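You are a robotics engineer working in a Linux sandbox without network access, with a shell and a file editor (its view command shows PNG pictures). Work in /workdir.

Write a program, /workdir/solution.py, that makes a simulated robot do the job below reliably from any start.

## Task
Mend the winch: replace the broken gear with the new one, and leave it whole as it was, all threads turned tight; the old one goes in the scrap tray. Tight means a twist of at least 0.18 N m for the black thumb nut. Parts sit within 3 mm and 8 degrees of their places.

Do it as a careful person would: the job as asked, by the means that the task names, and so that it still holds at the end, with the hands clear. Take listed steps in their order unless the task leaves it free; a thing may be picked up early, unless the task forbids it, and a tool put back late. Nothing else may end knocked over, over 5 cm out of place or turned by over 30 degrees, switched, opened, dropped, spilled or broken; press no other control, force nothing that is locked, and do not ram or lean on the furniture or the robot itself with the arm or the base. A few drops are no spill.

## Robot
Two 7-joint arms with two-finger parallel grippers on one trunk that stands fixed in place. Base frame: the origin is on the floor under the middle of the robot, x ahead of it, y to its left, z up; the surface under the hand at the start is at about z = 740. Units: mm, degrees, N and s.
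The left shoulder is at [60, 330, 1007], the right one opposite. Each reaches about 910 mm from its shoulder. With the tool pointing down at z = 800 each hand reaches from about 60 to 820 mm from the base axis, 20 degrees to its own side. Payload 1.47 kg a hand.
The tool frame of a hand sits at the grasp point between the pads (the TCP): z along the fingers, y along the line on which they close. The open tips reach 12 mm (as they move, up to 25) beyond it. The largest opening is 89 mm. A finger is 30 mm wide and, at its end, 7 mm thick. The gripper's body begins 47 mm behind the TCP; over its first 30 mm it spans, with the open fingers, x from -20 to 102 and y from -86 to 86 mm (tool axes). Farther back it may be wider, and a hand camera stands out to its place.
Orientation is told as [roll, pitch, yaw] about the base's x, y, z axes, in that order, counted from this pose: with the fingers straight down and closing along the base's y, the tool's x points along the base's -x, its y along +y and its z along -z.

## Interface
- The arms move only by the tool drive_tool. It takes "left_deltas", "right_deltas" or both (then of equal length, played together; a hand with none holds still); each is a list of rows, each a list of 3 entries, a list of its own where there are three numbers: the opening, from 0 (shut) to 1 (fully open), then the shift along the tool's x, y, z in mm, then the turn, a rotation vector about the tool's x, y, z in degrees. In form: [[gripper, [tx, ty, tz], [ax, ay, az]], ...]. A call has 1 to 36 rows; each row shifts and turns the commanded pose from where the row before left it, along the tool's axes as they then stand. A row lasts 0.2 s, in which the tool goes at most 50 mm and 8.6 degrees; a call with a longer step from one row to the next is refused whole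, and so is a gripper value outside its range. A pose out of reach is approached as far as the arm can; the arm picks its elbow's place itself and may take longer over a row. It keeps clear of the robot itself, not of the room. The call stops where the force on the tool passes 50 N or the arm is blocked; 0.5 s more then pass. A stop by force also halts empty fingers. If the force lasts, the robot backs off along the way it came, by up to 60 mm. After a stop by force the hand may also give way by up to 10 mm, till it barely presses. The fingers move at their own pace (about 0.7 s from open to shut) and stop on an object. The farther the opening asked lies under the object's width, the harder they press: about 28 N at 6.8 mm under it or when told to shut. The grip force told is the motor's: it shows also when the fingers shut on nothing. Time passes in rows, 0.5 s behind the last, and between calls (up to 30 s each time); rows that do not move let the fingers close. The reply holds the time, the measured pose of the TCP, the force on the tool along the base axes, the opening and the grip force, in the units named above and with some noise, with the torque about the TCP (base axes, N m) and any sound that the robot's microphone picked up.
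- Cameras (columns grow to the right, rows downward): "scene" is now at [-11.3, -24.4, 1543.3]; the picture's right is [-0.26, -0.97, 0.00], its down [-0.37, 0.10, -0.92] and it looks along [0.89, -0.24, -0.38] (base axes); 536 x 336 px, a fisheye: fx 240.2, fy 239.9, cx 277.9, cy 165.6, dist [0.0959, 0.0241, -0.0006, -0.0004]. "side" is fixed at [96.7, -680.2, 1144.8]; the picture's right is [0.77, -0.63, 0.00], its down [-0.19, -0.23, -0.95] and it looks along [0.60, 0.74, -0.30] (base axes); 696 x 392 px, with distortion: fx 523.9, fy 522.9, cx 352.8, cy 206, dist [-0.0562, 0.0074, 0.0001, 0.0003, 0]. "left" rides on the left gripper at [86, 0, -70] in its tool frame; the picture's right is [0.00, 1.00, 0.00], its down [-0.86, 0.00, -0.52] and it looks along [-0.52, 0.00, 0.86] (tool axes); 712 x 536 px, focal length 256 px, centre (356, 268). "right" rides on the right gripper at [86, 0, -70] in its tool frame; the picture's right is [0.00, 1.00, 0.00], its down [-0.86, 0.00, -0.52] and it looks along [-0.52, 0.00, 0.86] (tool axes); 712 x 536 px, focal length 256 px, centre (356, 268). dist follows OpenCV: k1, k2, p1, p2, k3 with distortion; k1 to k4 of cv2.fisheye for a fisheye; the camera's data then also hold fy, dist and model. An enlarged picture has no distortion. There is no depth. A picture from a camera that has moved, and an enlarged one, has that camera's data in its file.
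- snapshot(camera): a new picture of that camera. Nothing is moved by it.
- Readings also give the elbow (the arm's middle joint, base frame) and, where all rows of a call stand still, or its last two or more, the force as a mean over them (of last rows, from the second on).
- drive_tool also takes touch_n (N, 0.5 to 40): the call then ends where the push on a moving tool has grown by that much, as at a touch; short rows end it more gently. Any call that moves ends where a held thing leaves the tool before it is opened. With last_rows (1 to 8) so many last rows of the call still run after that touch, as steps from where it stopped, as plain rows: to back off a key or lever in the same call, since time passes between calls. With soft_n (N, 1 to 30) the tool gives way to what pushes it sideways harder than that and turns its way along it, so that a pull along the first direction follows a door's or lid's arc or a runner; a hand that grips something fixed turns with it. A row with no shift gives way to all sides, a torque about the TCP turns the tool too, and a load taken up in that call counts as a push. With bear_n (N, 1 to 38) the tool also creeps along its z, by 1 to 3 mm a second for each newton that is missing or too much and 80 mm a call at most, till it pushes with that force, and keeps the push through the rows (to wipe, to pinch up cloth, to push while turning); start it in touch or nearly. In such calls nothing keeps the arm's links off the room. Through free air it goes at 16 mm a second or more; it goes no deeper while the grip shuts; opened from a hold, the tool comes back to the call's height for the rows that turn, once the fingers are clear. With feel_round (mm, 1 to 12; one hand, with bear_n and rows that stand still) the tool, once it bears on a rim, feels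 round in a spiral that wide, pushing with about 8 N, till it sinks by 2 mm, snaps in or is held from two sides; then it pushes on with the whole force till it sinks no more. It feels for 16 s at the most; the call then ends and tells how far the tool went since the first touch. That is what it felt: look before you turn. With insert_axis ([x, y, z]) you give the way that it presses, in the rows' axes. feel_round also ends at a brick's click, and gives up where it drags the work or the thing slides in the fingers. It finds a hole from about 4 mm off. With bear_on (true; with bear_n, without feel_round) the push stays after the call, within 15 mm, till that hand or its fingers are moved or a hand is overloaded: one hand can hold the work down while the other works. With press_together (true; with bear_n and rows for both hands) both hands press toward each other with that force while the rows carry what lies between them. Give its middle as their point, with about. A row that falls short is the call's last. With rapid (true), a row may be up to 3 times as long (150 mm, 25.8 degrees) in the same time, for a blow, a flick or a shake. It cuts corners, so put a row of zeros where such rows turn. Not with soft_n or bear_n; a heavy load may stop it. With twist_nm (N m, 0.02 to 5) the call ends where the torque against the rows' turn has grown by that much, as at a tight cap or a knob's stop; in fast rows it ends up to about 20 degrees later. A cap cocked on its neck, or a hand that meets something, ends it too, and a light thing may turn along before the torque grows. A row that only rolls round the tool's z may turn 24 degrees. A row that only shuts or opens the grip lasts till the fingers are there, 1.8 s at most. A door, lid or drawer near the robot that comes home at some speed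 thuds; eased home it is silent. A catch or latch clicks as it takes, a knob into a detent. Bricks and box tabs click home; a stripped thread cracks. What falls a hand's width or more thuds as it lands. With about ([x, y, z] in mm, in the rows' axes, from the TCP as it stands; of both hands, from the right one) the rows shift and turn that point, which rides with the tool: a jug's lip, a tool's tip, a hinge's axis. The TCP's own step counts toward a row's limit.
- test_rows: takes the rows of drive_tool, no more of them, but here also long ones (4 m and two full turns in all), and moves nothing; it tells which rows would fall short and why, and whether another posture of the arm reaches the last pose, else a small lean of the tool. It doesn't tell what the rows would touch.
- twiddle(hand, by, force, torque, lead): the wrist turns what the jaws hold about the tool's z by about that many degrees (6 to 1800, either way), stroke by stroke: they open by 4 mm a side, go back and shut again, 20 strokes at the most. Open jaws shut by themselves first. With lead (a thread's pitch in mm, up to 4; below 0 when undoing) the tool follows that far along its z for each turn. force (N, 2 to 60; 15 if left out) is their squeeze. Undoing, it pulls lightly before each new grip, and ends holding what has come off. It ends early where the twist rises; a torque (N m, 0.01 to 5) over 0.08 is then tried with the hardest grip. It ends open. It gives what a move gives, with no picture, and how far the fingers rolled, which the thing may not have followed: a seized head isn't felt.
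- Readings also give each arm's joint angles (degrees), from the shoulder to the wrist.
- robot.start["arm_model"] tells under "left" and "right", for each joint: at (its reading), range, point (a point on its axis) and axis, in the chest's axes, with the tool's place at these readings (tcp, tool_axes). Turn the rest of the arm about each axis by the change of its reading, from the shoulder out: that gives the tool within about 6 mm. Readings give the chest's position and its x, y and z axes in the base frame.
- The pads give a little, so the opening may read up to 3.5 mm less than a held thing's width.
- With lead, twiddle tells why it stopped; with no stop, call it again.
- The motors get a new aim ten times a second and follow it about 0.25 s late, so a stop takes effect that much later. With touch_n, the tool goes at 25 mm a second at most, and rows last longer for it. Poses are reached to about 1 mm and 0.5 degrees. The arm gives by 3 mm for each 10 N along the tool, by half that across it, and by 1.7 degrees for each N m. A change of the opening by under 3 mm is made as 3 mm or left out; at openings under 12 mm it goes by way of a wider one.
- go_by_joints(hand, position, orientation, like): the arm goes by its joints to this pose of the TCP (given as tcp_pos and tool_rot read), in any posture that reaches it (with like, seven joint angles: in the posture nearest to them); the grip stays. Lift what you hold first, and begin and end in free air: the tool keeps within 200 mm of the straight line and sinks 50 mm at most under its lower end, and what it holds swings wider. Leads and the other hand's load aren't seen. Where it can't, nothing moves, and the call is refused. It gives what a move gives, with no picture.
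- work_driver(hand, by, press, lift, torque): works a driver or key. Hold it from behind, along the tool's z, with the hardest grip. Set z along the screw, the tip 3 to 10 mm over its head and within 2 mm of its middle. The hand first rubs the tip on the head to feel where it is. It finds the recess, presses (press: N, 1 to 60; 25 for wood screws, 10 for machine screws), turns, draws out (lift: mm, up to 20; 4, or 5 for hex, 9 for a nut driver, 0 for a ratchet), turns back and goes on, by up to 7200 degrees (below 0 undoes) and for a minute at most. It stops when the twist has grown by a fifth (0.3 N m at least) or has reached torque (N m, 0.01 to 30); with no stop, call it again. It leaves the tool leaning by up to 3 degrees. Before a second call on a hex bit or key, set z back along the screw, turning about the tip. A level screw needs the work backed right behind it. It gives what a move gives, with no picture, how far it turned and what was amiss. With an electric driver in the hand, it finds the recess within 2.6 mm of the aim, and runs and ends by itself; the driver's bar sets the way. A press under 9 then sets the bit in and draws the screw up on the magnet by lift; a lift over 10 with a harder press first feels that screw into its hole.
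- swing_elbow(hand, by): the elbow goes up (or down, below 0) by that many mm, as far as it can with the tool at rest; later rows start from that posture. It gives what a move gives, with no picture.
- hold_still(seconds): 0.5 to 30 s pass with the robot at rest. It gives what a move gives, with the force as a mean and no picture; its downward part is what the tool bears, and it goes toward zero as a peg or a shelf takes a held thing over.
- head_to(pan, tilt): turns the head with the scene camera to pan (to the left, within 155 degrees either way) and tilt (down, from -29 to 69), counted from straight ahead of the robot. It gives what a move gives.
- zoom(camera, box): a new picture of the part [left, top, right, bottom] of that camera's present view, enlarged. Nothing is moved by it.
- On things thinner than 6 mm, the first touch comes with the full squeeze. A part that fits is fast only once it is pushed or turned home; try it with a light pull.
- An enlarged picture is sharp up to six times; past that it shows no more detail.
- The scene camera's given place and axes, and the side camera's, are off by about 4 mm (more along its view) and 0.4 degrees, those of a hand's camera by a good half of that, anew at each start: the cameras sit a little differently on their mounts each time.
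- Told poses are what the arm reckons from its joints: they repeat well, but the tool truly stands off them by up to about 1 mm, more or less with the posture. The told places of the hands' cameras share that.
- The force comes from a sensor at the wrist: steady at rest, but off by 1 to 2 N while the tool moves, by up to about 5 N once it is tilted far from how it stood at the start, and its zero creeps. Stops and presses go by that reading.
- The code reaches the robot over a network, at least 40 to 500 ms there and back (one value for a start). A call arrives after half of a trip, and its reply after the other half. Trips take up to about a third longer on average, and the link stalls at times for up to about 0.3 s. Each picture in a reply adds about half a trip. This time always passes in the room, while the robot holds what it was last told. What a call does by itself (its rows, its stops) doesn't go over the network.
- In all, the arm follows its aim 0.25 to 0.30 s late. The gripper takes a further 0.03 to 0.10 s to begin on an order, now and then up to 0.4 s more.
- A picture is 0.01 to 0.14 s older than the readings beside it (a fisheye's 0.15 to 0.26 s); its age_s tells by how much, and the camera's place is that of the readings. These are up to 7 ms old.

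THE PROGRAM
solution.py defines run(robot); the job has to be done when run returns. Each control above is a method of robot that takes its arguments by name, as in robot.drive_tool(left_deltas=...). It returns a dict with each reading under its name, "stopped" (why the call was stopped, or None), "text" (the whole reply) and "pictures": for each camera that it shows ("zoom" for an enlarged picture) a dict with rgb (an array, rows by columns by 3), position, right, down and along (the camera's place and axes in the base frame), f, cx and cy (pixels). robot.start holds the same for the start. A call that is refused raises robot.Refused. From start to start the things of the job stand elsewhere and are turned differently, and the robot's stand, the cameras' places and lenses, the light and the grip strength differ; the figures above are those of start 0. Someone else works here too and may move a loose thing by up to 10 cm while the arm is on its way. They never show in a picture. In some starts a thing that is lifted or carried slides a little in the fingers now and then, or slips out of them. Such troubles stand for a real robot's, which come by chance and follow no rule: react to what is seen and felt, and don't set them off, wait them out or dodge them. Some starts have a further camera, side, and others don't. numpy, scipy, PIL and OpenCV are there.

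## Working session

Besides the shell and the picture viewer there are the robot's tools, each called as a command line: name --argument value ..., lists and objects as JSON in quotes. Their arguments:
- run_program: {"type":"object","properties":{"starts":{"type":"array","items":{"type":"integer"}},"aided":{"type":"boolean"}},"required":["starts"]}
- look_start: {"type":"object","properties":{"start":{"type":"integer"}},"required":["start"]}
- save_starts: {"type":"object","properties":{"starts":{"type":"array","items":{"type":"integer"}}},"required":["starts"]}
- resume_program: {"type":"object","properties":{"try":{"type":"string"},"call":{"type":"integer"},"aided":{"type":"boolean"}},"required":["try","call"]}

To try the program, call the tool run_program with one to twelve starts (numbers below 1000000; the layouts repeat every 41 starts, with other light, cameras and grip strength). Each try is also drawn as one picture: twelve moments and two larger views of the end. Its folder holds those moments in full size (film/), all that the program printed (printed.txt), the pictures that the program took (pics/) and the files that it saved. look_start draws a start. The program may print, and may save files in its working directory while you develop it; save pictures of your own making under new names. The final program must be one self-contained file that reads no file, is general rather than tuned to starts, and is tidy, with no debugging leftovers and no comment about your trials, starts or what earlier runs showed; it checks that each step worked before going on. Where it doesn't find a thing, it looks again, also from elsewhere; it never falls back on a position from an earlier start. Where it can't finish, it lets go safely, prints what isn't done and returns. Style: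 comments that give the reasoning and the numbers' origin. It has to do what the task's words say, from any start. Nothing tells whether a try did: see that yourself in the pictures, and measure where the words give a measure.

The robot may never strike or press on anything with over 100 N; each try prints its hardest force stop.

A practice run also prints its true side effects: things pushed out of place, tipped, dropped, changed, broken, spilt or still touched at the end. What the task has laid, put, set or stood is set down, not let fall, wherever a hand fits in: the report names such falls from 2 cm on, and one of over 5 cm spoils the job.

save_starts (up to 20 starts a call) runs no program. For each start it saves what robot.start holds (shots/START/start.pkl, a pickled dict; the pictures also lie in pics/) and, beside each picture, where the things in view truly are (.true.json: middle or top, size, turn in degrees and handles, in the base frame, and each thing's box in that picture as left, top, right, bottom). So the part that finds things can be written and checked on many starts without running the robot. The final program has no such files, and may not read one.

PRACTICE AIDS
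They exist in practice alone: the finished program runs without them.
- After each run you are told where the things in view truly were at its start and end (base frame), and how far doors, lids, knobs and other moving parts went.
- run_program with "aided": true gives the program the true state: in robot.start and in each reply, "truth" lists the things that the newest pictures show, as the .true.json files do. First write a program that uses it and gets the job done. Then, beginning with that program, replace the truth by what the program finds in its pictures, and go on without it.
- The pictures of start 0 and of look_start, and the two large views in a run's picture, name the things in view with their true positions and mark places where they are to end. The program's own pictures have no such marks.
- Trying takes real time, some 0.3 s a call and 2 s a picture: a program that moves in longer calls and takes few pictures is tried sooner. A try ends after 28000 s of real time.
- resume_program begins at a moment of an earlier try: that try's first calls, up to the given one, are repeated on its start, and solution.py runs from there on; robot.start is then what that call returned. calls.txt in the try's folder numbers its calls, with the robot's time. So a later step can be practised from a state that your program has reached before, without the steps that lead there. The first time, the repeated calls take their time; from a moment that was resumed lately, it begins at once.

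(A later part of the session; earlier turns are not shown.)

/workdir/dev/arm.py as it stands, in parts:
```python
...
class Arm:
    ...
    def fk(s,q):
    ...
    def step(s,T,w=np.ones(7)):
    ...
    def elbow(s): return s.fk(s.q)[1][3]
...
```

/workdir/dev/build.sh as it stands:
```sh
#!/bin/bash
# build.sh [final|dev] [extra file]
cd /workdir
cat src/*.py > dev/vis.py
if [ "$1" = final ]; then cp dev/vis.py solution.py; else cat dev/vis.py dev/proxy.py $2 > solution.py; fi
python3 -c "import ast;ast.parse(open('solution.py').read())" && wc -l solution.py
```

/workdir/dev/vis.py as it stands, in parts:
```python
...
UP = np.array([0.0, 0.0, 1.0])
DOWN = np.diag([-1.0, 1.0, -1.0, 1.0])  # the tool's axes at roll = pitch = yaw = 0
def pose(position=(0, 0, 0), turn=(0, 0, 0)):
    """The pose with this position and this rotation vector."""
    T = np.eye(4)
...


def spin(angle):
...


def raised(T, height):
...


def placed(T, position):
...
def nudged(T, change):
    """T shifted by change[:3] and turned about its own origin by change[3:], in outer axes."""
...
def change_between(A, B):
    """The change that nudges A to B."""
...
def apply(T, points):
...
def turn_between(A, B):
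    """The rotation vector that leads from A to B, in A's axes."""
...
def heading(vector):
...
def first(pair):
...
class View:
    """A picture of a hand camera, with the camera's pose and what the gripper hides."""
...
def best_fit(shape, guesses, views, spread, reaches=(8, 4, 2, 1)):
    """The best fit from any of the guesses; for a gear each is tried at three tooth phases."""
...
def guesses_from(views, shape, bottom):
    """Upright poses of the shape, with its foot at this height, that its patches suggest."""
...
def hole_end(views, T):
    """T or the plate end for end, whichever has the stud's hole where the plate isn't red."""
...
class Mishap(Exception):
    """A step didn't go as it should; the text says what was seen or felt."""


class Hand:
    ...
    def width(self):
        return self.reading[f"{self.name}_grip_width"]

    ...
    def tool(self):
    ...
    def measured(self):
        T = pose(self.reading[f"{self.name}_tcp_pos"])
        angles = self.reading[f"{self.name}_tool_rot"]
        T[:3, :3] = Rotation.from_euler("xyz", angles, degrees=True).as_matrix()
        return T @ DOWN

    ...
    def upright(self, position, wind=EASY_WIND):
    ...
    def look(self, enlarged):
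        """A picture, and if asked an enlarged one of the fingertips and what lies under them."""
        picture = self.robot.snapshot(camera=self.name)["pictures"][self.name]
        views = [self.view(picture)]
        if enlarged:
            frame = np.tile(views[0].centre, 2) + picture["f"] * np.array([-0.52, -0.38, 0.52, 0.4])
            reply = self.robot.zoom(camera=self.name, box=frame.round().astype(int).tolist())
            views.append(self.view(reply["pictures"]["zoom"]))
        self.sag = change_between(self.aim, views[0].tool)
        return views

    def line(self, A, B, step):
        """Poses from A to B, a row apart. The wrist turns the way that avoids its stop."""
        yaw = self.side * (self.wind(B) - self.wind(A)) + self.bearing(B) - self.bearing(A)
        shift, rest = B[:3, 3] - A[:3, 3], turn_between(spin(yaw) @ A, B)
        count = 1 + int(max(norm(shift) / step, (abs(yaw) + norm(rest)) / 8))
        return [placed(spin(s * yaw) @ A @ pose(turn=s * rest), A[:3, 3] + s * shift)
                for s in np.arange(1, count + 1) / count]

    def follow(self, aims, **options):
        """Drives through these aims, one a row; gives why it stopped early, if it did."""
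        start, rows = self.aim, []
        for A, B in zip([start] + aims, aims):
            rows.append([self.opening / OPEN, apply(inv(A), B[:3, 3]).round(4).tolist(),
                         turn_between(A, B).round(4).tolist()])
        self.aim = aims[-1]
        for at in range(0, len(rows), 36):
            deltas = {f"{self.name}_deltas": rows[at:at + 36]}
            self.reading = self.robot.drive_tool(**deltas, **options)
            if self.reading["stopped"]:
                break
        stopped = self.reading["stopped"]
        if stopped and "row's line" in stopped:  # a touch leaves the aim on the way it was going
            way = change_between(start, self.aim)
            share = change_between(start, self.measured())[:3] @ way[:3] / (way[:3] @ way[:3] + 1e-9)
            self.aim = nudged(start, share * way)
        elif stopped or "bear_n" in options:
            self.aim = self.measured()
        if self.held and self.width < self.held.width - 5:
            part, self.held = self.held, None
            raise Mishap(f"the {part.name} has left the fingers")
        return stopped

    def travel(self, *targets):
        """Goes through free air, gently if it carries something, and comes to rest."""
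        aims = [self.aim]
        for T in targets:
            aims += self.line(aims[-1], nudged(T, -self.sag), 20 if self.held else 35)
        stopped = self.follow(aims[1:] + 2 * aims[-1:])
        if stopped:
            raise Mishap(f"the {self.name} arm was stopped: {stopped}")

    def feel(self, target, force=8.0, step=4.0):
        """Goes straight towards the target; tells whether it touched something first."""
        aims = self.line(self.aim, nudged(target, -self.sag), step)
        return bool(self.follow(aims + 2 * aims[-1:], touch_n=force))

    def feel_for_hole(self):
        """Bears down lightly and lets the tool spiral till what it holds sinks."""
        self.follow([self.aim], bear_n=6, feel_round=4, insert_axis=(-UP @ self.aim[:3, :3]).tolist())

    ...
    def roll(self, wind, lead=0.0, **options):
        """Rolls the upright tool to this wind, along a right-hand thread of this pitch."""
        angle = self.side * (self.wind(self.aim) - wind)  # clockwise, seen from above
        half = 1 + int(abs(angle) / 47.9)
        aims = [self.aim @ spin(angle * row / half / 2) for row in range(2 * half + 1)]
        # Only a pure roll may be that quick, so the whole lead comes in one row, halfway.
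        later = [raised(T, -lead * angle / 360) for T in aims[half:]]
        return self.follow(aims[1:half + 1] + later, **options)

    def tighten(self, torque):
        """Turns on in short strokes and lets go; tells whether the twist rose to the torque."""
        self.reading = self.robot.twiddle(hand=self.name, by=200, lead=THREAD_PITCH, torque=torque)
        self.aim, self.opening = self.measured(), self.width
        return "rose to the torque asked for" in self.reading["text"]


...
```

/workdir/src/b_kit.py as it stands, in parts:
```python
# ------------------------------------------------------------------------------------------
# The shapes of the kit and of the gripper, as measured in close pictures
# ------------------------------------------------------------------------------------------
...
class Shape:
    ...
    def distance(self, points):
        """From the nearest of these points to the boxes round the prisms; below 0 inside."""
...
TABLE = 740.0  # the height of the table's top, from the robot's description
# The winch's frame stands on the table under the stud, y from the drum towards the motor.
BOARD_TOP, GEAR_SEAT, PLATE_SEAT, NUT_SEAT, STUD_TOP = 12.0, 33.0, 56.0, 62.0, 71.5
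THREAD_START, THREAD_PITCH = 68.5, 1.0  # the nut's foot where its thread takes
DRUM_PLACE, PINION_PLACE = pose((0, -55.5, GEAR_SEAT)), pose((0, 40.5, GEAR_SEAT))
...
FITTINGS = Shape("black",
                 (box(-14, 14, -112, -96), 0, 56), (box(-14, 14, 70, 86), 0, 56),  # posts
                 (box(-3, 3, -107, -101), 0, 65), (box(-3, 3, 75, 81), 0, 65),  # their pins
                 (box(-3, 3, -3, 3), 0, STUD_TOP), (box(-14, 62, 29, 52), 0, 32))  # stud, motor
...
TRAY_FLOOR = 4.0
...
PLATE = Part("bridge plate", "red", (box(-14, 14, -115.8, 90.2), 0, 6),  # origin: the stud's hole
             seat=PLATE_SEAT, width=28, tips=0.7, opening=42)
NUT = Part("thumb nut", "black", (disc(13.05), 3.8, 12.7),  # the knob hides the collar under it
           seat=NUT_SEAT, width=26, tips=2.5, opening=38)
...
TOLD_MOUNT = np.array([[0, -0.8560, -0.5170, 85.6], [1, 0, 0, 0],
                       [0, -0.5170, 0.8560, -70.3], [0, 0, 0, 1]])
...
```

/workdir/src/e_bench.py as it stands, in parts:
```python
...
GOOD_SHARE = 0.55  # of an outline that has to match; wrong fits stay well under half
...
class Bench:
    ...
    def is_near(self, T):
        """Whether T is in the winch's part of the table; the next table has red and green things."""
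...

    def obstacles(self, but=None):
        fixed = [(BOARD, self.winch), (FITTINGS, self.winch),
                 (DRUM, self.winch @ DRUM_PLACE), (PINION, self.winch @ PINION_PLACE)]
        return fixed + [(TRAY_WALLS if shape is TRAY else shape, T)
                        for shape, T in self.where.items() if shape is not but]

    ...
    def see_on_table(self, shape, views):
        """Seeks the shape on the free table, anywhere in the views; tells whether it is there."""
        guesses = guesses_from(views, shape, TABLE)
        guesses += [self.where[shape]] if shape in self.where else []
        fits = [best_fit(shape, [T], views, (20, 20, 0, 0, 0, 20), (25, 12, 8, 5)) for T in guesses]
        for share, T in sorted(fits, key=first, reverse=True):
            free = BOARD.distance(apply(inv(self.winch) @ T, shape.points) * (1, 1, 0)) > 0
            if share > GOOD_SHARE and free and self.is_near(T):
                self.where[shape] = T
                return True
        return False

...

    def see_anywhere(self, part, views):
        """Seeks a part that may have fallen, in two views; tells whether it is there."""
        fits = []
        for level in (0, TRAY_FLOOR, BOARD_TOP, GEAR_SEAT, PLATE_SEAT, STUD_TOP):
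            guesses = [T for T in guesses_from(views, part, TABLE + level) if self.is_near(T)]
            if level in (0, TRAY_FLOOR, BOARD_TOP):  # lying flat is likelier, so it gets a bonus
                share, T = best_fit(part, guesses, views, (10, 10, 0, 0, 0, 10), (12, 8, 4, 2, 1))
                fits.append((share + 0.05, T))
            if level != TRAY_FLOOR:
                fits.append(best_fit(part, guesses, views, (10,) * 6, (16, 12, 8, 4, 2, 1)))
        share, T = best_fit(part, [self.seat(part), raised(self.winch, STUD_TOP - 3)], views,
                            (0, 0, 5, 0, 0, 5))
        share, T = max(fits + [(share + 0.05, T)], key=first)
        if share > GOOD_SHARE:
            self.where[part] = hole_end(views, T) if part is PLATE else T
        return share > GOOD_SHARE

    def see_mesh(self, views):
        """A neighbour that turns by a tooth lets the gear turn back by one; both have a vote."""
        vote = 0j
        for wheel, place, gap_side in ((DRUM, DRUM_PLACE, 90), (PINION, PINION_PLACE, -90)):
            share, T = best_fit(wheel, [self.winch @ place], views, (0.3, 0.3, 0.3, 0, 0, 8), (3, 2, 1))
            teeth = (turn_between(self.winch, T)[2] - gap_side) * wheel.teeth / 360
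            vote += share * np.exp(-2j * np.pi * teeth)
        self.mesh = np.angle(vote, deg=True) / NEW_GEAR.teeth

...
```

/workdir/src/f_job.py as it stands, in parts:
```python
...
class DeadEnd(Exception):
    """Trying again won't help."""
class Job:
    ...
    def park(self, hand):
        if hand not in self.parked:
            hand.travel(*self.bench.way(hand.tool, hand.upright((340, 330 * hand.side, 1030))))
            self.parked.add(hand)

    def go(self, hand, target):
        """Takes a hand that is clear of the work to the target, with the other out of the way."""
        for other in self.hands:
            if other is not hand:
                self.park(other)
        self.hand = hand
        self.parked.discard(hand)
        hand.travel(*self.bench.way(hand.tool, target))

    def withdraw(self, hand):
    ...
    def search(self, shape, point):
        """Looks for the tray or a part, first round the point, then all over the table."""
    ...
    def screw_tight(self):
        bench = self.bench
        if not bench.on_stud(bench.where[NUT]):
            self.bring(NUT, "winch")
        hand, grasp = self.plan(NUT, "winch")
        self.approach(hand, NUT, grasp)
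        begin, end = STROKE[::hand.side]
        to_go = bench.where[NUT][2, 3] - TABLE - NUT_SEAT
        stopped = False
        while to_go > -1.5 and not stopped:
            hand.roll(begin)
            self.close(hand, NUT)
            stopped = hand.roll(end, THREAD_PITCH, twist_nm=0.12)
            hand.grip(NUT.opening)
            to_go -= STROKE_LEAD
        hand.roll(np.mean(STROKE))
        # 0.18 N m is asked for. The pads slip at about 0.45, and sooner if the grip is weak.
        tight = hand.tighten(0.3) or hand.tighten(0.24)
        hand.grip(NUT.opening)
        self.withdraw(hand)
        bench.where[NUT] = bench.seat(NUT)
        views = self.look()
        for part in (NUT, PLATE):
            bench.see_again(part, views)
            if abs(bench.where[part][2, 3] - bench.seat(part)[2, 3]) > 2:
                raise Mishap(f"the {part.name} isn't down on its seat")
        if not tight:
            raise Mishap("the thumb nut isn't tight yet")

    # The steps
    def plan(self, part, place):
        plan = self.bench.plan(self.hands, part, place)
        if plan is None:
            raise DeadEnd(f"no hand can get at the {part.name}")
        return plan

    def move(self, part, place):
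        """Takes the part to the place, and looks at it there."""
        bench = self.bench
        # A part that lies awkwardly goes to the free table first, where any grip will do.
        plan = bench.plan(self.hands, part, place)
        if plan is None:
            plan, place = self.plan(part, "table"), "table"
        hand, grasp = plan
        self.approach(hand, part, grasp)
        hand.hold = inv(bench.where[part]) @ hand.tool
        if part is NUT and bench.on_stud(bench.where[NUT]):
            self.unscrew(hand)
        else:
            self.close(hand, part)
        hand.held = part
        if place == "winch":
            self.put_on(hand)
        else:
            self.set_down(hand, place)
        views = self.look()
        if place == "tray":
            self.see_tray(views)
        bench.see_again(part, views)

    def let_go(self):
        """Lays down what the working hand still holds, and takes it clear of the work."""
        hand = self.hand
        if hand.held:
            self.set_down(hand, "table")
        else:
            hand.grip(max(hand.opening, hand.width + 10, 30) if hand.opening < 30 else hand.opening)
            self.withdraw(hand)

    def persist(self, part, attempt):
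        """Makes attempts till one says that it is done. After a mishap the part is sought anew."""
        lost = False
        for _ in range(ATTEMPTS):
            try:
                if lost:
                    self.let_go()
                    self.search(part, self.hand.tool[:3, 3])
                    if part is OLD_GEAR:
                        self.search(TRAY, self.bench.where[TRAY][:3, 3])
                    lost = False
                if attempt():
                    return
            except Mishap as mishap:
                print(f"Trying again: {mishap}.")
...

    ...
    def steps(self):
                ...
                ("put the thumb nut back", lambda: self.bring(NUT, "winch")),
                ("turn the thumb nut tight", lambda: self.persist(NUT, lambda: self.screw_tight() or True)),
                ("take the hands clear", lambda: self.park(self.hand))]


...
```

run_program --starts '[0]'

```text
start 0: the program ran to its end; ended at 60 s after 26 calls; force stops 0; side effects: none; picture: runs/012_start0/film.png
truly, at the start (base frame, mm): motor pinion middle [646.0, 41.0, 784.0], turned -90.0 degrees; winch drum middle [646.0, -55.0, 784.0], turned -90.0 degrees; new gear middle [663.0, 308.0, 751.0], turned 4.0 degrees; red bridge plate middle [646.0, -13.0, 799.0], turned -90.0 degrees; black thumb nut middle [646.0, 0.0, 808.0], turned -90.0 degrees; broken gear middle [648.0, 0.0, 784.0], turned -90.0 degrees; scrap top [626.0, -290.0, 744.0], turned -90.0 degrees; scrap tray middle [626.0, -290.0, 755.0], turned -90.0 degrees
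truly, at the end (base frame, mm): motor pinion middle [646.0, 41.0, 784.0], turned -90.0 degrees; winch drum middle [646.0, -55.0, 784.0], turned -90.0 degrees; new gear middle [663.0, 308.0, 751.0], turned 4.0 degrees; red bridge plate middle [646.0, -13.0, 799.0], turned -90.0 degrees; black thumb nut middle [646.0, 0.0, 808.0], turned -90.0 degrees; broken gear middle [648.0, 0.0, 784.0], turned -90.0 degrees; scrap top [626.0, -290.0, 744.0], turned -90.0 degrees; winch leaflet middle [857.0, -125.0, 873.0], turned -99.0 degrees; scrap tray middle [626.0, -290.0, 755.0], turned -90.0 degrees
3, 15.0, 57.9, -69.7] off [ 0.   -0.1  -0.1  -0.01 -0.1   0.02]
park2 28.1 [419.6, 329.6, 1029.6] [0.1, 0.1, 39.8] el [7.0, 438.1, 1278.9] q [48.1, -31.0, -38.5, 128.4, -19.2, 77.6, -122.1] off [-0.4  -0.4  -0.4   0.01  0.14 -0.2 ]
['chest position: [-0.1, 0.1, 1007.1]', 'chest axes: [[1.0, 0.0, 0.0], [0.0, 1.0, -0.0001], [0.0, 0.0001, 1.0]]', 'head pan, tilt: [-15.1, 22.4]']
swing 100 29.4 [419.9, 329.3, 1029.3] [0.1, 0.1, 39.8] el [-4.0, 376.9, 1294.0] q [23.5, -24.6, -19.5, 129.0, -8.3, 74.7, -132.2] off [-0.1  -0.7  -0.7   0.01  0.14 -0.2 ]
d 32.6 [531.1, -0.7, 880.2] [-0.2, -0.1, 84.9] el [197.0, 229.0, 1250.9] q [36.9, 24.8, -2.1, 98.7, 0.9, 56.4, -60.6] off [ 0.1  -0.7   0.2   0.08 -0.21 -0.08]
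park2 35.9 [419.5, 329.5, 1029.4] [0.1, -0.1, 39.9] el [-5.0, 375.9, 1293.8] q [22.9, -24.7, -18.9, 129.2, -8.2, 74.5, -132.3] off [-0.5  -0.5  -0.6   0.14 -0.01 -0.1 ]
d 39.1 [530.3, -0.4, 880.0] [0.0, 0.0, 84.9] el [198.0, 230.0, 1250.9] q [36.3, 24.8, -1.4, 98.6, 0.7, 56.6, -60.4] off [-0.7  -0.4   0.    0.    0.   -0.08]
far 41.2 [695.8, -0.1, 852.9] [-0.1, -0.2, 92.3] el [317.0, 195.1, 1073.8] q [28.2, 66.8, -2.3, 31.8, 2.0, 81.4, -60.7] off [-0.2  -0.1  -0.1   0.2  -0.09 -0.28]
['chest position: [-0.1, 0.1, 1007.1]', 'chest axes: [[1.0, 0.0, 0.0], [0.0, 1.0, 0.0], [0.0, 0.0, 1.0]]', 'head pan, tilt: [-15.1, 22.4]']
swing 100 42.2 [695.7, -0.2, 853.0] [-0.1, -0.2, 92.3] el [317.0, 195.1, 1073.8] q [28.2, 66.8, -2.3, 31.8, 2.0, 81.4, -60.7] off [-0.3  -0.2   0.    0.2  -0.09 -0.28]
far 43.5 [695.7, -0.2, 852.9] [-0.1, -0.2, 92.3] el [317.0, 195.1, 1073.8] q [28.2, 66.8, -2.3, 31.8, 2.0, 81.4, -60.7] off [-0.3  -0.2  -0.1   0.2  -0.09 -0.28]
far700 44.9 [699.1, 0.1, 852.9] [0.0, 0.3, 92.8] el [322.0, 195.0, 1051.0] q [27.6, 71.3, -1.8, 23.6, 2.0, 85.0, -60.4] off [-0.9   0.1  -0.1  -0.3  -0.01  0.08]
far706 45.7 [699.1, 0.1, 853.1] [-0.1, 0.3, 92.8] el [322.0, 195.0, 1051.0] q [27.6, 71.3, -1.8, 23.6, 2.0, 84.9, -60.4] off [-6.9   0.1   0.1  -0.29 -0.11 -0.14]
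far 47.0 [688.7, 0.0, 853.0] [-0.1, 0.3, 92.3] el [308.9, 197.0, 1102.1] q [28.8, 61.2, -3.0, 42.0, 3.0, 76.6, -61.1] off [-7.3   0.    0.   -0.3  -0.11 -0.28]
far280 52.2 [688.9, 0.2, 852.6] [0.3, 0.1, -107.8] el [300.1, 179.0, 1098.1] q [36.5, 62.9, -23.3, 41.6, 21.0, 78.0, 93.1] off [-7.1   0.2  -0.4   0.   -0.32 -0.38]
far40 59.5 [688.9, -0.1, 852.8] [-0.3, 0.1, 12.4] el [315.2, 207.0, 1099.9] q [24.0, 61.8, 9.5, 41.3, -8.3, 77.2, -137.2] off [-7.1  -0.1  -0.2  -0.31  0.03 -0.18]
robot time 59.5
```

```bash
cd /workdir && grep -v "chest" runs/012_start0/printed.txt | cut -c1-260; tail -12 runs/012_start0/log.txt | cut -c1-400
```

```text
start 0.0 [426.0, 179.7, 1080.1] [0.0, 0.0, 0.0] el [40.9, 362.0, 1302.0] q [38.9, -16.6, -14.0, 114.8, -4.0, 81.3, -154.0] off [0. 0. 0. 0. 0. 0.]
swing 100 0.9 [426.0, 179.6, 1080.0] [0.0, 0.0, 0.0] el [40.9, 362.0, 1302.0] q [38.9, -16.6, -14.0, 114.8, -4.0, 81.3, -154.0] off [ 0.  -0.1 -0.1  0.   0.   0. ]
a 3.8 [531.0, -19.1, 900.1] [0.2, 0.0, 3.6] el [193.2, 216.9, 1248.0] q [42.6, 25.9, -7.3, 93.8, 3.4, 60.7, -142.0] off [ 0.   -1.1   0.1   0.2   0.01  0.06]
swing 100 4.7 [530.9, -18.9, 900.2] [0.2, 0.0, 3.6] el [193.2, 216.9, 1248.0] q [42.6, 25.8, -7.3, 93.8, 3.4, 60.7, -142.0] off [-0.1  -0.9   0.2   0.2   0.01  0.06]
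b 8.6 [530.8, -18.8, 900.3] [0.2, -0.1, 113.4] el [175.0, 191.1, 1244.1] q [57.9, 28.0, -26.2, 93.5, 13.7, 61.8, -38.7] off [-0.2  -0.8   0.3   0.01  0.22 -0.14]
park 12.1 [340.2, 329.6, 1029.5] [0.1, 0.2, 40.0] el [-48.0, 496.9, 1229.0] q [48.7, -50.1, -33.2, 139.1, -24.8, 86.5, -112.5] off [ 0.2  -0.4  -0.5  -0.05  0.22 -0.  ]
swing 100 13.5 [340.2, 329.4, 1029.8] [0.1, 0.2, 40.0] el [-83.2, 377.0, 1263.7] q [14.4, -40.3, -10.6, 140.4, -6.9, 79.7, -132.4] off [ 0.2  -0.6  -0.2  -0.05  0.22 -0.  ]
still 14.3 [340.2, 329.4, 1030.0] [0.1, 0.2, 40.0] el [-83.2, 377.0, 1263.7] q [14.5, -40.4, -10.7, 140.4, -6.9, 79.7, -132.4] off [ 0.2  -0.6   0.   -0.05  0.22 -0.  ]
c 16.8 [531.0, 309.8, 879.4] [0.0, 0.0, 37.8] el [145.1, 317.1, 1292.0] q [18.1, 6.9, -16.0, 124.3, 2.6, 49.1, -141.6] off [ 0.   -0.2  -0.6   0.    0.    0.23]
swing 30 17.7 [530.9, 309.8, 879.6] [-0.1, 0.0, 37.8] el [145.1, 317.1, 1292.0] q [18.1, 6.8, -16.0, 124.3, 2.6, 49.1, -141.6] off [-0.1  -0.2  -0.4  -0.08 -0.06  0.23]
d 20.6 [531.0, -0.6, 880.3] [0.2, -0.1, 84.9] el [195.1, 224.1, 1249.9] q [39.7, 25.1, -5.4, 98.2, 2.7, 57.1, -61.7] off [ 0.   -0.6   0.3   0.12  0.19 -0.08]
swing -60 22.4 [530.5, -0.7, 880.0] [0.1, 0.0, 84.8] el [123.9, 104.0, 1190.0] q [86.3, 47.6, -68.8, 95.5, 46.9, 70.7, -88.4] off [-0.5  -0.7   0.    0.01  0.1  -0.18]
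swing 200 23.9 [531.0, -0.2, 880.1] [-0.1, -0.1, 85.0] el [172.1, 192.2, 1245.0] q [58.9, 27.6, -28.2, 98.3, 14.8, 57.8, -69.6] off [ 0.   -0.2   0.1   0.09 -0.11  0.02]
still 24.8 [531.0, -0.1, 879.9] [-0.1, 0.0, 85.0] el [172.0, 190.9, 1244.9] q [59.0, 27.6, -28.3, 98.3, 15.0, 57.9, -69.7] off [ 0.   -0.1  -0.1  -0.01 -0.1   0.02]
park2 28.1 [419.6, 329.6, 1029.6] [0.1, 0.1, 39.8] el [7.0, 438.1, 1278.9] q [48.1, -31.0, -38.5, 128.4, -19.2, 77.6, -122.1] off [-0.4  -0.4  -0.4   0.01  0.14 -0.2 ]
swing 100 29.4 [419.9, 329.3, 1029.3] [0.1, 0.1, 39.8] el [-4.0, 376.9, 1294.0] q [23.5, -24.6, -19.5, 129.0, -8.3, 74.7, -132.2] off [-0.1  -0.7  -0.7   0.01  0.14 -0.2 ]
d 32.6 [531.1, -0.7, 880.2] [-0.2, -0.1, 84.9] el [197.0, 229.0, 1250.9] q [36.9, 24.8, -2.1, 98.7, 0.9, 56.4, -60.6] off [ 0.1  -0.7   0.2   0.08 -0.21 -0.08]
park2 35.9 [419.5, 329.5, 1029.4] [0.1, -0.1, 39.9] el [-5.0, 375.9, 1293.8] q [22.9, -24.7, -18.9, 129.2, -8.2, 74.5, -132.3] off [-0.5  -0.5  -0.6   0.14 -0.01 -0.1 ]
d 39.1 [530.3, -0.4, 880.0] [0.0, 0.0, 84.9] el [198.0, 230.0, 1250.9] q [36.3, 24.8, -1.4, 98.6, 0.7, 56.6, -60.4] off [-0.7  -0.4   0.    0.    0.   -0.08]
far 41.2 [695.8, -0.1, 852.9] [-0.1, -0.2, 92.3] el [317.0, 195.1, 1073.8] q [28.2, 66.8, -2.3, 31.8, 2.0, 81.4, -60.7] off [-0.2  -0.1  -0.1   0.2  -0.09 -0.28]
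swing 100 42.2 [695.7, -0.2, 853.0] [-0.1, -0.2, 92.3] el [317.0, 195.1, 1073.8] q [28.2, 66.8, -2.3, 31.8, 2.0, 81.4, -60.7] off [-0.3  -0.2   0.    0.2  -0.09 -0.28]
far 43.5 [695.7, -0.2, 852.9] [-0.1, -0.2, 92.3] el [317.0, 195.1, 1073.8] q [28.2, 66.8, -2.3, 31.8, 2.0, 81.4, -60.7] off [-0.3  -0.2  -0.1   0.2  -0.09 -0.28]
far700 44.9 [699.1, 0.1, 852.9] [0.0, 0.3, 92.8] el [322.0, 195.0, 1051.0] q [27.6, 71.3, -1.8, 23.6, 2.0, 85.0, -60.4] off [-0.9   0.1  -0.1  -0.3  -0.01  0.08]
far706 45.7 [699.1, 0.1, 853.1] [-0.1, 0.3, 92.8] el [322.0, 195.0, 1051.0] q [27.6, 71.3, -1.8, 23.6, 2.0, 84.9, -60.4] off [-6.9   0.1   0.1  -0.29 -0.11 -0.14]
far 47.0 [688.7, 0.0, 853.0] [-0.1, 0.3, 92.3] el [308.9, 197.0, 1102.1] q [28.8, 61.2, -3.0, 42.0, 3.0, 76.6, -61.1] off [-7.3   0.    0.   -0.3  -0.11 -0.28]
far280 52.2 [688.9, 0.2, 852.6] [0.3, 0.1, -107.8] el [300.1, 179.0, 1098.1] q [36.5, 62.9, -23.3, 41.6, 21.0, 78.0, 93.1] off [-7.1   0.2  -0.4   0.   -0.32 -0.38]
far40 59.5 [688.9, -0.1, 852.8] [-0.3, 0.1, 12.4] el [315.2, 207.0, 1099.9] q [24.0, 61.8, 9.5, 41.3, -8.3, 77.2, -137.2] off [-7.1  -0.1  -0.2  -0.31  0.03 -0.18]
robot time 59.5
  32.6    #16 l drive 13  [531.1, -0.7, 880.2] [-0.2, -0.1, 84.9] F [0.3, 0.2, 0.1] Tz -0.01 w 88.9 q7 -60.6 el [197, 229, 1251] 
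  35.9    #17 l drive 13  [419.5, 329.5, 1029.4] [0.1, -0.1, 39.9] F [0.3, 0.3, -0.1] Tz 0.0 w 88.9 q7 -132.3 el [-5, 376, 1294] 
  39.1    #18 l drive 13  [530.3, -0.4, 880.0] [0.0, 0.0, 84.9] F [0.1, 0.0, -0.4] Tz 0.0 w 88.9 q7 -60.4 el [198, 230, 1251] 
  41.2    #19 l drive 7  [695.8, -0.1, 852.9] [-0.1, -0.2, 92.3] F [0.0, 0.0, 0.0] Tz -0.01 w 88.9 q7 -60.7 el [317, 195, 1074] 
  42.2    #20 l swing 0 {'by': 100} [695.7, -0.2, 853.0] [-0.1, -0.2, 92.3] F [-0.1, 0.1, 0.0] Tz -0.01 w 88.9 q7 -60.7 el [317, 195, 1074] 
  43.5    #21 l drive 3  [695.7, -0.2, 852.9] [-0.1, -0.2, 92.3] F [0.0, 0.2, -0.1] Tz -0.01 w 88.9 q7 -60.7 el [317, 195, 1074] 
  44.9    #22 l drive 3  [699.1, 0.1, 852.9] [0.0, 0.3, 92.8] F [-0.4, 0.2, 0.1] Tz 0.0 w 88.9 q7 -60.4 el [322, 195, 1051] 
  45.7    #23 l drive 3  [699.1, 0.1, 853.1] [-0.1, 0.3, 92.8] F [-0.2, 0.3, 0.0] Tz -0.01 w 88.9 q7 -60.4 el [322, 195, 1051] 
  47.0    #24 l drive 3  [688.7, 0.0, 853.0] [-0.1, 0.3, 92.3] F [0.2, 0.1, -0.1] Tz 0.0 w 88.9 q7 -61.1 el [309, 197, 1102] 
  52.2    #25 l drive 23  [688.9, 0.2, 852.6] [0.3, 0.1, -107.8] F [0.0, 0.2, 0.0] Tz -0.01 w 88.9 q7 93.1 el [300, 179, 1098] 
  59.5    #26 l drive 33  [688.9, -0.1, 852.8] [-0.3, 0.1, 12.4] F [0.0, -0.2, 0.0] Tz -0.01 w 88.9 q7 -137.2 el [315, 207, 1100] 
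  59.5 END
```

```bash
cd /workdir/dev && cat > t12.py <<'EOF'
from arm import *
class R: start=st
def run(park,wind):
    h=Hand(R,'left'); out=[]
    for tgt,w in (((531,-100,900),150),((480,-100,850),40),((480,-100,850),120),((531,0,850),280),((531,190,850),40),((400,-200,830),40)):
        a=Arm('left'); cur=a.fk(a.q)[0]; ymax=0
        def go(T):
            nonlocal cur,ymax
            for x in h.line(cur,T,15): a.step(x); ymax=max(ymax,a.elbow[1])
            cur=T
        def off():
            d=(cur[:3,3]-h.shoulder)[:2]; d/=norm(d); e=(a.elbow-h.shoulder)[:2]; return d[0]*e[1]-d[1]*e[0]
        def swing():
            for i in range(200):
                if abs(off())<45: break
                M,P,A=a.fk(a.q); J=np.vstack([np.cross(A,M[:3,3]-P).T,A.T]); n=np.linalg.svd(J)[2][-1]
                q0=a.q.copy(); o0=abs(off()); a.q=q0+n
                if abs(off())>o0: a.q=q0-n
                a.step(cur)
        res=[]
        for k in range(3):
            go(h.upright(tgt,w)); o1=off()
            if abs(o1)>60: swing()
            go(h.upright(park,wind)); o2=off()
            if abs(o2)>60: swing()
        out.append('%4d(%4d,%4d)'%(ymax,o1,o2))
    print(park,wind,*out,a.q.round())
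for park in ((340,330,1030),(420,330,1030),(420,300,1100),(460,300,1100),(460,330,1150),(500,330,1100),(500,330,1150),(520,350,1150)):
    for wind in (40,90): run(park,wind)
print(Arm('left').rng)
EOF
python3 t12.py
```

```text
(340, 330, 1030) 40  449(  27,  31)  419(  19,  41)  439(  30,  34)  477(  44,  16)  410(  -7,  46)  423(  32,  39) [  12.  -40.   -9.  141.   -6.   79. -134.]
(340, 330, 1030) 90  442(  21,  36)  412(  11,  48)  431(  24,  38)  467(  36,  21)  395( -15,  55)  418(  26,  44) [ 14. -40. -10. 141.  -7.  80. -83.]
(420, 330, 1030) 40  396(   2,  39)  389(  -9,  59)  393(   6,  40)  401(   4,  31)  388( -22,  58)  389(   1,  59) [  29.  -26.  -24.  129.  -11.   75. -130.]
(420, 330, 1030) 90  397(   1,  40)  391( -11,  61)  392(   4,  42)  401(   2,  33)  387( -24,  57)  391(   0,  61) [ 22. -25. -18. 129.  -8.  75. -83.]
(420, 300, 1100) 40  393( -14,  55)  387(  -9,  52)  391(  -9,  54)  400(   0,  31)  385( -21,  50)  387(   1,  52) [  33.  -24.  -21.  117.   -9.   86. -131.]
(420, 300, 1100) 90  394( -16,  59)  389( -11,  54)  391( -11,  56)  399(  -2,  35)  383( -23,  48)  389(   0,  54) [ 34. -25. -22. 117.  -9.  86. -81.]
(460, 300, 1100) 40  366( -14,  32)  366(  -8,  34)  366(  -9,  33)  365( -16,  27)  365( -20,  34)  365(   2,  34) [  32.  -16.  -23.  110.   -6.   85. -134.]
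(460, 300, 1100) 90  369( -16,  36)  369( -10,  37)  367( -11,  36)  367( -18,  30)  365( -22,  34)  368(   0,  37) [ 34. -16. -25. 110.  -7.  85. -84.]
(460, 330, 1150) 40  365( -14,  32)  363(  -8,  33)  364(  -9,  33)  366( -17,  30)  362( -20,  32)  365(   2,  33) [  31.  -15.  -25.  100.   -6.   93. -134.]
(460, 330, 1150) 90  366( -16,  36)  365( -10,  35)  365( -11,  35)  367( -19,  32)  362( -22,  31)  367(   0,  35) [ 32. -15. -26. 100.  -7.  93. -84.]
(500, 330, 1100) 40  355( -14,  15)  357(  -8,  17)  357(  -9,  16)  357( -18,  11)  358( -20,  17)  358(   2,  17) [  29.   -8.  -26.  103.   -4.   84. -137.]
(500, 330, 1100) 90  355( -16,  18)  357(  -9,  20)  357( -11,  18)  357( -19,  13)  358( -21,  18)  358(   1,  19) [ 32.  -8. -29. 103.  -4.  84. -87.]
(500, 330, 1150) 40  355( -15,  11)  357(  -8,  12)  357(  -9,  11)  357( -18,   8)  358( -20,  12)  358(   2,  12) [  29.   -6.  -27.   93.   -3.   93. -138.]
(500, 330, 1150) 90  355( -16,  12)  357(  -9,  14)  357( -11,  13)  357( -20,  10)  358( -21,  13)  358(   1,  14) [ 32.  -6. -29.  93.  -3.  93. -88.]
(520, 350, 1150) 40  355( -15,   2)  357(  -8,   2)  357( -10,   2)  357( -20,   1)  358( -20,   2)  358(   2,   2) [  27.   -1.  -29.   88.   -1.   93. -139.]
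(520, 350, 1150) 90  355( -16,   2)  357(  -9,   3)  357( -11,   2)  357( -21,   2)  358( -20,   2)  358(   1,   3) [ 30.  -1. -31.  88.  -1.  93. -89.]
[[-175.  175.]
 [-116.  118.]
 [-175.  175.]
 [  -3.  181.]
 [-175.  175.]
 [ -95.  178.]
 [-175.  175.]]
```

```bash
cd /workdir && cat > src/d_hand.py <<'EOF'
# ------------------------------------------------------------------------------------------
# One arm
# ------------------------------------------------------------------------------------------

OPEN = 89.0
FULL_REACH = 648.0  # of the stretched arm, as Hand.reach measures it

# "Wind" is the tool's turn about the vertical, counted outwards from the line to the shoulder.
# The last joint has its stop near wind 0; under 25 the elbow swings out to make up for that.
LEAST_WIND, EASY_WIND, MOST_WIND = 25.0, 40.0, 330.0


class Mishap(Exception):
    """A step didn't go as it should; the text says what was seen or felt."""


class Hand:
    def __init__(self, robot, name):
        self.robot, self.name, self.reading = robot, name, robot.start
        self.side = 1 if name == "left" else -1
        self.shoulder = np.array([60, 330 * self.side, 1007])
        self.mount, self.opening = TOLD_MOUNT, OPEN
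        self.tool = self.measured()  # carried on by the rows, and set right by each picture
        self.held = self.hold = None  # the part in the fingers, and the tool's pose in its frame

    @property
    def width(self):
        return self.reading[f"{self.name}_grip_width"]

    def measured(self):
        T = pose(self.reading[f"{self.name}_tcp_pos"])
        angles = self.reading[f"{self.name}_tool_rot"]
        T[:3, :3] = Rotation.from_euler("xyz", angles, degrees=True).as_matrix()
        return T @ DOWN

    def bearing(self, T):
        return heading(T[:3, 3] - self.shoulder)

    def wind(self, T):
        return (self.side * (heading(T[:3, 1]) - 90 - self.bearing(T)) + 15) % 360 - 15

    def upright(self, position, wind=EASY_WIND):
        return placed(spin(self.bearing(pose(position)) + self.side * wind) @ DOWN, position)

    def reach(self, T):
        """From the shoulder to the wrist, which is 247 behind the TCP and 76 off its axis."""
        x, y, z = apply(inv(T), self.shoulder)
        return np.hypot(np.hypot(x, y) - 76, z + 247)

    def within_reach(self, T):
        inwards = spin(self.bearing(T))[:3, 0] * -5
        for _ in range(100):
            if self.reach(T) > FULL_REACH - 12:
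                T = pose(inwards) @ T
        return T

    def view(self, picture):
        return View(picture, self.mount, self.width)

    def look(self, enlarged):
        """A picture, and if asked an enlarged one of the fingertips and what lies under them."""
        picture = self.robot.snapshot(camera=self.name)["pictures"][self.name]
        views = [self.view(picture)]
        if enlarged:
            frame = np.tile(views[0].centre, 2) + picture["f"] * np.array([-0.52, -0.38, 0.52, 0.4])
            reply = self.robot.zoom(camera=self.name, box=frame.round().astype(int).tolist())
            views.append(self.view(reply["pictures"]["zoom"]))
        self.tool = views[0].tool
        return views

    def line(self, A, B, step):
        """Poses from A to B, a row apart. The wrist turns the way that avoids its stop."""
        yaw = self.side * (self.wind(B) - self.wind(A)) + self.bearing(B) - self.bearing(A)
        shift, rest = B[:3, 3] - A[:3, 3], turn_between(spin(yaw) @ A, B)
        count = 1 + int(max(norm(shift) / step, (abs(yaw) + norm(rest)) / 8))
        return [placed(spin(s * yaw) @ A @ pose(turn=s * rest), A[:3, 3] + s * shift)
                for s in np.arange(1, count + 1) / count]

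    def follow(self, aims, **options):
        """Drives through these poses, one a row; gives why it stopped early, if it did."""
        rows = [[self.opening / OPEN, apply(inv(A), B[:3, 3]).round(4).tolist(),
                 turn_between(A, B).round(4).tolist()] for A, B in zip([self.tool] + aims, aims)]
        for at in range(0, len(rows), 36):
            deltas = {f"{self.name}_deltas": rows[at:at + 36]}
            self.reading = self.robot.drive_tool(**deltas, **options)
            if self.reading["stopped"]:
                break
        stopped, measured = self.reading["stopped"], self.measured()
        if stopped and "touch_n" in options and "row's line" in stopped:
            way = change_between(self.tool, aims[-1])  # a touch leaves the aim on its line
            gone = change_between(self.tool, measured)[:3] @ way[:3] / (way[:3] @ way[:3] + 1e-9)
            self.tool = nudged(self.tool, np.clip(gone, 0, 1) * way)
        elif stopped or "bear_n" in options or norm((measured - aims[-1])[:3, 3]) > 3:
            self.tool = measured
        else:
            self.tool = aims[-1]  # better than the reading, which has some noise
        if self.held and self.width < self.held.width - 5:
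            part, self.held = self.held, None
            raise Mishap(f"the {part.name} has left the fingers")
        return stopped

    def travel(self, *targets):
        """Goes through free air, gently if it carries something, and comes to rest."""
        aims = [self.tool]
        for T in targets:
            aims += self.line(aims[-1], T, 20 if self.held else 35)
        stopped = self.follow(aims[1:] + aims[-1:])
        if stopped:
            raise Mishap(f"the {self.name} arm was stopped: {stopped}")

    def raise_elbow(self):
        """An elbow that has drifted sideways shortens the reach and comes near the wall."""
        upper_arm = self.reading[f"{self.name}_elbow"] - self.shoulder
        if abs(upper_arm @ spin(self.bearing(self.tool))[:3, 1]) > 60:
            self.reading = self.robot.swing_elbow(hand=self.name, by=200)

    def feel(self, target, force=8.0, step=4.0):
        """Goes straight towards the target; tells whether it touched something first."""
        aims = self.line(self.tool, target, step)
        return bool(self.follow(aims + 2 * aims[-1:], touch_n=force))

    def feel_for_hole(self):
        """Bears down lightly and lets the tool spiral till what it holds sinks."""
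        down = -UP @ self.tool[:3, :3]
        self.follow([self.tool], bear_n=6, feel_round=4, insert_axis=down.tolist())

    def grip(self, opening):
        self.opening = opening
        self.follow([self.tool])

    def roll(self, wind, lead=0.0, **options):
        """Rolls the upright tool to this wind, along a right-hand thread of this pitch."""
        angle = self.side * (self.wind(self.tool) - wind)  # clockwise, seen from above
        half = 1 + int(abs(angle) / 47.9)
        aims = [self.tool @ spin(angle * row / half / 2) for row in range(2 * half + 1)]
        # Only a pure roll may be that quick, so the whole lead comes in one row, halfway.
        later = [raised(T, -lead * angle / 360) for T in aims[half:]]
        return self.follow(aims[1:half + 1] + later, **options)

    def tighten(self, torque):
        """Turns on in short strokes and lets go; tells whether the twist rose to the torque."""
        self.reading = self.robot.twiddle(hand=self.name, by=200, lead=THREAD_PITCH, torque=torque)
        self.tool, self.opening = self.measured(), self.width
        return "rose to the torque asked for" in self.reading["text"]


EOF
python3 - <<'EOF'
import re
p='/workdir/src/e_bench.py'; s=open(p).read()
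def rep(a,b):
    global s
    assert s.count(a)==1,(a,s.count(a)); s=s.replace(a,b)
rep("""        fits = [best_fit(shape, [T], views, (20, 20, 0, 0, 0, 20), (25, 12, 8, 5)) for T in guesses]""",
"""        fits = [best_fit(shape, [T], views, (20, 20, 0, 0, 0, 20), (25, 12, 8, 8)) for T in guesses]""")
a=s.index("    def see_anywhere"); b=s.index("    def see_mesh")
s=s[:a]+'''    def see_anywhere(self, part, views):
        """Seeks a part that may have fallen, in two views; tells whether it is there."""
        flat, leaning = [], []
        for level in (0, TRAY_FLOOR, BOARD_TOP, GEAR_SEAT, PLATE_SEAT, STUD_TOP):
            guesses = [T for T in guesses_from(views, part, TABLE + level) if self.is_near(T)]
            for T in guesses:
                if level <= BOARD_TOP:
                    flat.append(best_fit(part, [T], views, (10, 10, 0, 0, 0, 10), (12, 8, 4, 2, 1)))
                if level != TRAY_FLOOR:
                    leaning.append(best_fit(part, [T], views, (10,) * 6, (16, 12, 8, 4, 2, 1)))
        # The winch's own black parts can look like the nut.
        flat, leaning = ([(share, T) for share, T in fits if self.is_solid(apply(T, [part.middle])) < 1]
                         for fits in (flat, leaning))
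        levels = {part.seat, max(part.seat, STUD_LEDGE), min(part.seat + 8, THREAD_START)}
        flat.append(best_fit(part, [raised(self.winch, z) for z in levels], views, (0, 0, 3, 0, 0, 5)))
        # Lying flat is likelier than leaning, which has more freedom to fit, so it gets a bonus.
        share, T = max([(share + 0.05, T) for share, T in flat] + leaning, key=first)
        found = share > GOOD_SHARE + 0.2 * (part is NUT)
        if found:
            self.where[part] = hole_end(views, T) if part is PLATE else T
        return found

'''+s[b:]
s=s.replace("self.is_solid(apply(T, [part.middle])) < 1]","not self.in_winch(part, T)]")
rep("""    def obstacles(self, but=None):""","""    def in_winch(self, part, T):
        \"\"\"Whether the part's middle would lie inside the winch's posts or motor.\"\"\"
        return FITTINGS.distance(apply(inv(self.winch) @ T, [part.middle])) < 3

    def obstacles(self, but=None):""")
rep("vote += share * np.exp(-2j * np.pi * teeth)","vote -= share * np.exp(-2j * np.pi * teeth)  # a tooth of the gear goes to a gap")
open(p,'w').write(s)

p='/workdir/src/b_kit.py'; s=open(p).read()
rep("""BOARD_TOP, GEAR_SEAT, PLATE_SEAT, NUT_SEAT, STUD_TOP = 12.0, 33.0, 56.0, 62.0, 71.5
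""","""BOARD_TOP, GEAR_SEAT, PLATE_SEAT, NUT_SEAT = 12.0, 33.0, 56.0, 62.0
STUD_LEDGE, STUD_TOP = 59.0, 71.5  # the shaft ends at the ledge, and the thread goes on from it
""")
open(p,'w').write(s)

p='/workdir/src/f_job.py'; s=open(p).read()
rep("""        if hand not in self.parked:
            hand.travel(*self.bench.way(hand.tool, hand.upright((340, 330 * hand.side, 1030))))
            self.parked.add(hand)""","""        \"\"\"High up at its own side; nearer to the shoulder the elbow would swing out.\"\"\"
        if hand not in self.parked:
            hand.travel(*self.bench.way(hand.tool, hand.upright((480, 350 * hand.side, 1130))))
            self.parked.add(hand)""")
rep("""        hand.travel(*self.bench.way(hand.tool, target))
""","""        hand.raise_elbow()
        hand.travel(*self.bench.way(hand.tool, target))
        hand.raise_elbow()
""")
rep("""            raise DeadEnd(f"no hand can get at the {part.name}")""","""            raise Mishap(f"no hand can get at the {part.name}")""")
rep("""        hand.held = part
        if place""","""        hand.held = part
        del bench.where[part]
        if place""")
rep("""            hand.grip(max(hand.opening, hand.width + 10, 30) if hand.opening < 30 else hand.opening)
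""","""            hand.grip(hand.opening or min(hand.width + 12, OPEN))
""")
rep("""                    self.search(part, self.hand.tool[:3, 3])
""","""                    # A part without a known place has fallen from the hand.
                    self.search(part, self.bench.where.get(part, self.hand.tool)[:3, 3])
""")
rep("""        if not tight:
            raise Mishap("the thumb nut isn't tight yet")
""","""        return tight
""")
rep("lambda: self.persist(NUT, lambda: self.screw_tight() or True)),","lambda: self.persist(NUT, self.screw_tight)),")
open(p,'w').write(s)
EOF
grep -n "aim\b\|\.sag" src/*.py | grep -v "aims"; dev/build.sh dev
```

```text
1231 solution.py
```

run_program --starts '[0,1,5]' --aided true

```text
start 0: the program ran to its end; ended at 506 s after 278 calls; force stops 0; side effects: none; picture: runs/013_start0/film.png
truly, at the start (base frame, mm): motor pinion middle [646.0, 41.0, 784.0], turned -90.0 degrees; winch drum middle [646.0, -55.0, 784.0], turned -90.0 degrees; new gear middle [663.0, 308.0, 751.0], turned 4.0 degrees; red bridge plate middle [646.0, -13.0, 799.0], turned -90.0 degrees; black thumb nut middle [646.0, 0.0, 808.0], turned -90.0 degrees; broken gear middle [648.0, 0.0, 784.0], turned -90.0 degrees; scrap top [626.0, -290.0, 744.0], turned -90.0 degrees; scrap tray middle [626.0, -290.0, 755.0], turned -90.0 degrees
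truly, at the end (base frame, mm): motor pinion middle [646.0, 41.0, 784.0], turned -90.0 degrees; winch drum middle [646.0, -55.0, 784.0], turned -90.0 degrees; new gear middle [646.0, 0.0, 784.0], turned 54.0 degrees; red bridge plate middle [646.0, -13.0, 799.0], turned -90.0 degrees; black thumb nut middle [646.0, 0.0, 808.0], turned 106.0 degrees; broken gear middle [628.0, -290.0, 755.0], turned -39.0 degrees; scrap top [626.0, -290.0, 744.0], turned -90.0 degrees; scrap tray middle [626.0, -290.0, 755.0], turned -90.0 degrees
Done: find the winch, the new gear and the scrap tray.
Done: take the thumb nut off.
Done: take the bridge plate off.
Done: put the broken gear in the scrap tray.
Done: fit the new gear.
Done: put the bridge plate back.
Done: put the thumb nut back.
Done: turn the thumb nut tight.
Done: take the hands clear.
robot time 506.2

start 1: the program ran to its end; ended at 581 s after 342 calls; force stops 0; side effects: none; picture: runs/013_start1/film.png
truly, at the start (base frame, mm): motor pinion middle [596.0, 41.0, 784.0], turned -90.0 degrees; winch drum middle [596.0, -55.0, 784.0], turned -90.0 degrees; new gear middle [689.0, 180.0, 751.0], turned -29.0 degrees; red bridge plate middle [596.0, -13.0, 799.0], turned -90.0 degrees; black thumb nut middle [596.0, 0.0, 808.0], turned -90.0 degrees; broken gear middle [598.0, 0.0, 784.0], turned -90.0 degrees; scrap top [576.0, -290.0, 744.0], turned -90.0 degrees; scrap tray middle [576.0, -290.0, 755.0], turned -90.0 degrees
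truly, at the end (base frame, mm): motor pinion middle [596.0, 41.0, 784.0], turned -90.0 degrees; winch drum middle [596.0, -55.0, 784.0], turned -90.0 degrees; new gear middle [596.0, 0.0, 784.0], turned 36.0 degrees; red bridge plate middle [596.0, -13.0, 799.0], turned -90.0 degrees; black thumb nut middle [596.0, 0.0, 808.0], turned 124.0 degrees; broken gear middle [579.0, -289.0, 755.0], turned -34.0 degrees; scrap top [576.0, -290.0, 744.0], turned -90.0 degrees; scrap tray middle [576.0, -290.0, 755.0], turned -90.0 degrees
Done: find the winch, the new gear and the scrap tray.
Done: take the thumb nut off.
Done: take the bridge plate off.
Trying again: the broken gear isn't where it was.
Trying again: the broken gear isn't where it was.
Trying again: the broken gear isn't where it was.
Done: put the broken gear in the scrap tray.
Done: fit the new gear.
Done: put the bridge plate back.
Trying again: the thumb nut isn't where it was.
Done: put the thumb nut back.
Done: turn the thumb nut tight.
Done: take the hands clear.
robot time 581.0

start 5: the program ran to its end; ended at 446 s after 264 calls; force stops 0; side effects: none; picture: runs/013_start5/film.png
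truly, at the start (base frame, mm): motor pinion middle [696.0, 91.0, 784.0], turned -90.0 degrees; winch drum middle [696.0, -5.0, 784.0], turned -90.0 degrees; new gear middle [652.0, 246.0, 751.0], turned -11.0 degrees; red bridge plate middle [696.0, 37.0, 799.0], turned -90.0 degrees; black thumb nut middle [696.0, 50.0, 808.0], turned -90.0 degrees; broken gear middle [698.0, 50.0, 784.0], turned -90.0 degrees; scrap top [676.0, -240.0, 744.0], turned -90.0 degrees; scrap tray middle [676.0, -240.0, 755.0], turned -90.0 degrees
truly, at the end (base frame, mm): motor pinion middle [696.0, 91.0, 784.0], turned -90.0 degrees; winch drum middle [696.0, -5.0, 784.0], turned -90.0 degrees; new gear middle [696.0, 50.0, 784.0], turned 36.0 degrees; red bridge plate middle [696.0, 37.0, 799.0], turned -90.0 degrees; black thumb nut middle [696.0, 50.0, 808.0], turned -124.0 degrees; broken gear middle [679.0, -241.0, 755.0], turned -117.0 degrees; scrap top [676.0, -240.0, 744.0], turned -90.0 degrees; scrap tray middle [676.0, -240.0, 755.0], turned -90.0 degrees
Done: find the winch, the new gear and the scrap tray.
Done: take the thumb nut off.
Done: take the bridge plate off.
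Done: put the broken gear in the scrap tray.
Done: fit the new gear.
Done: put the bridge plate back.
Done: put the thumb nut back.
Done: turn the thumb nut tight.
Done: take the hands clear.
robot time 446.3
```

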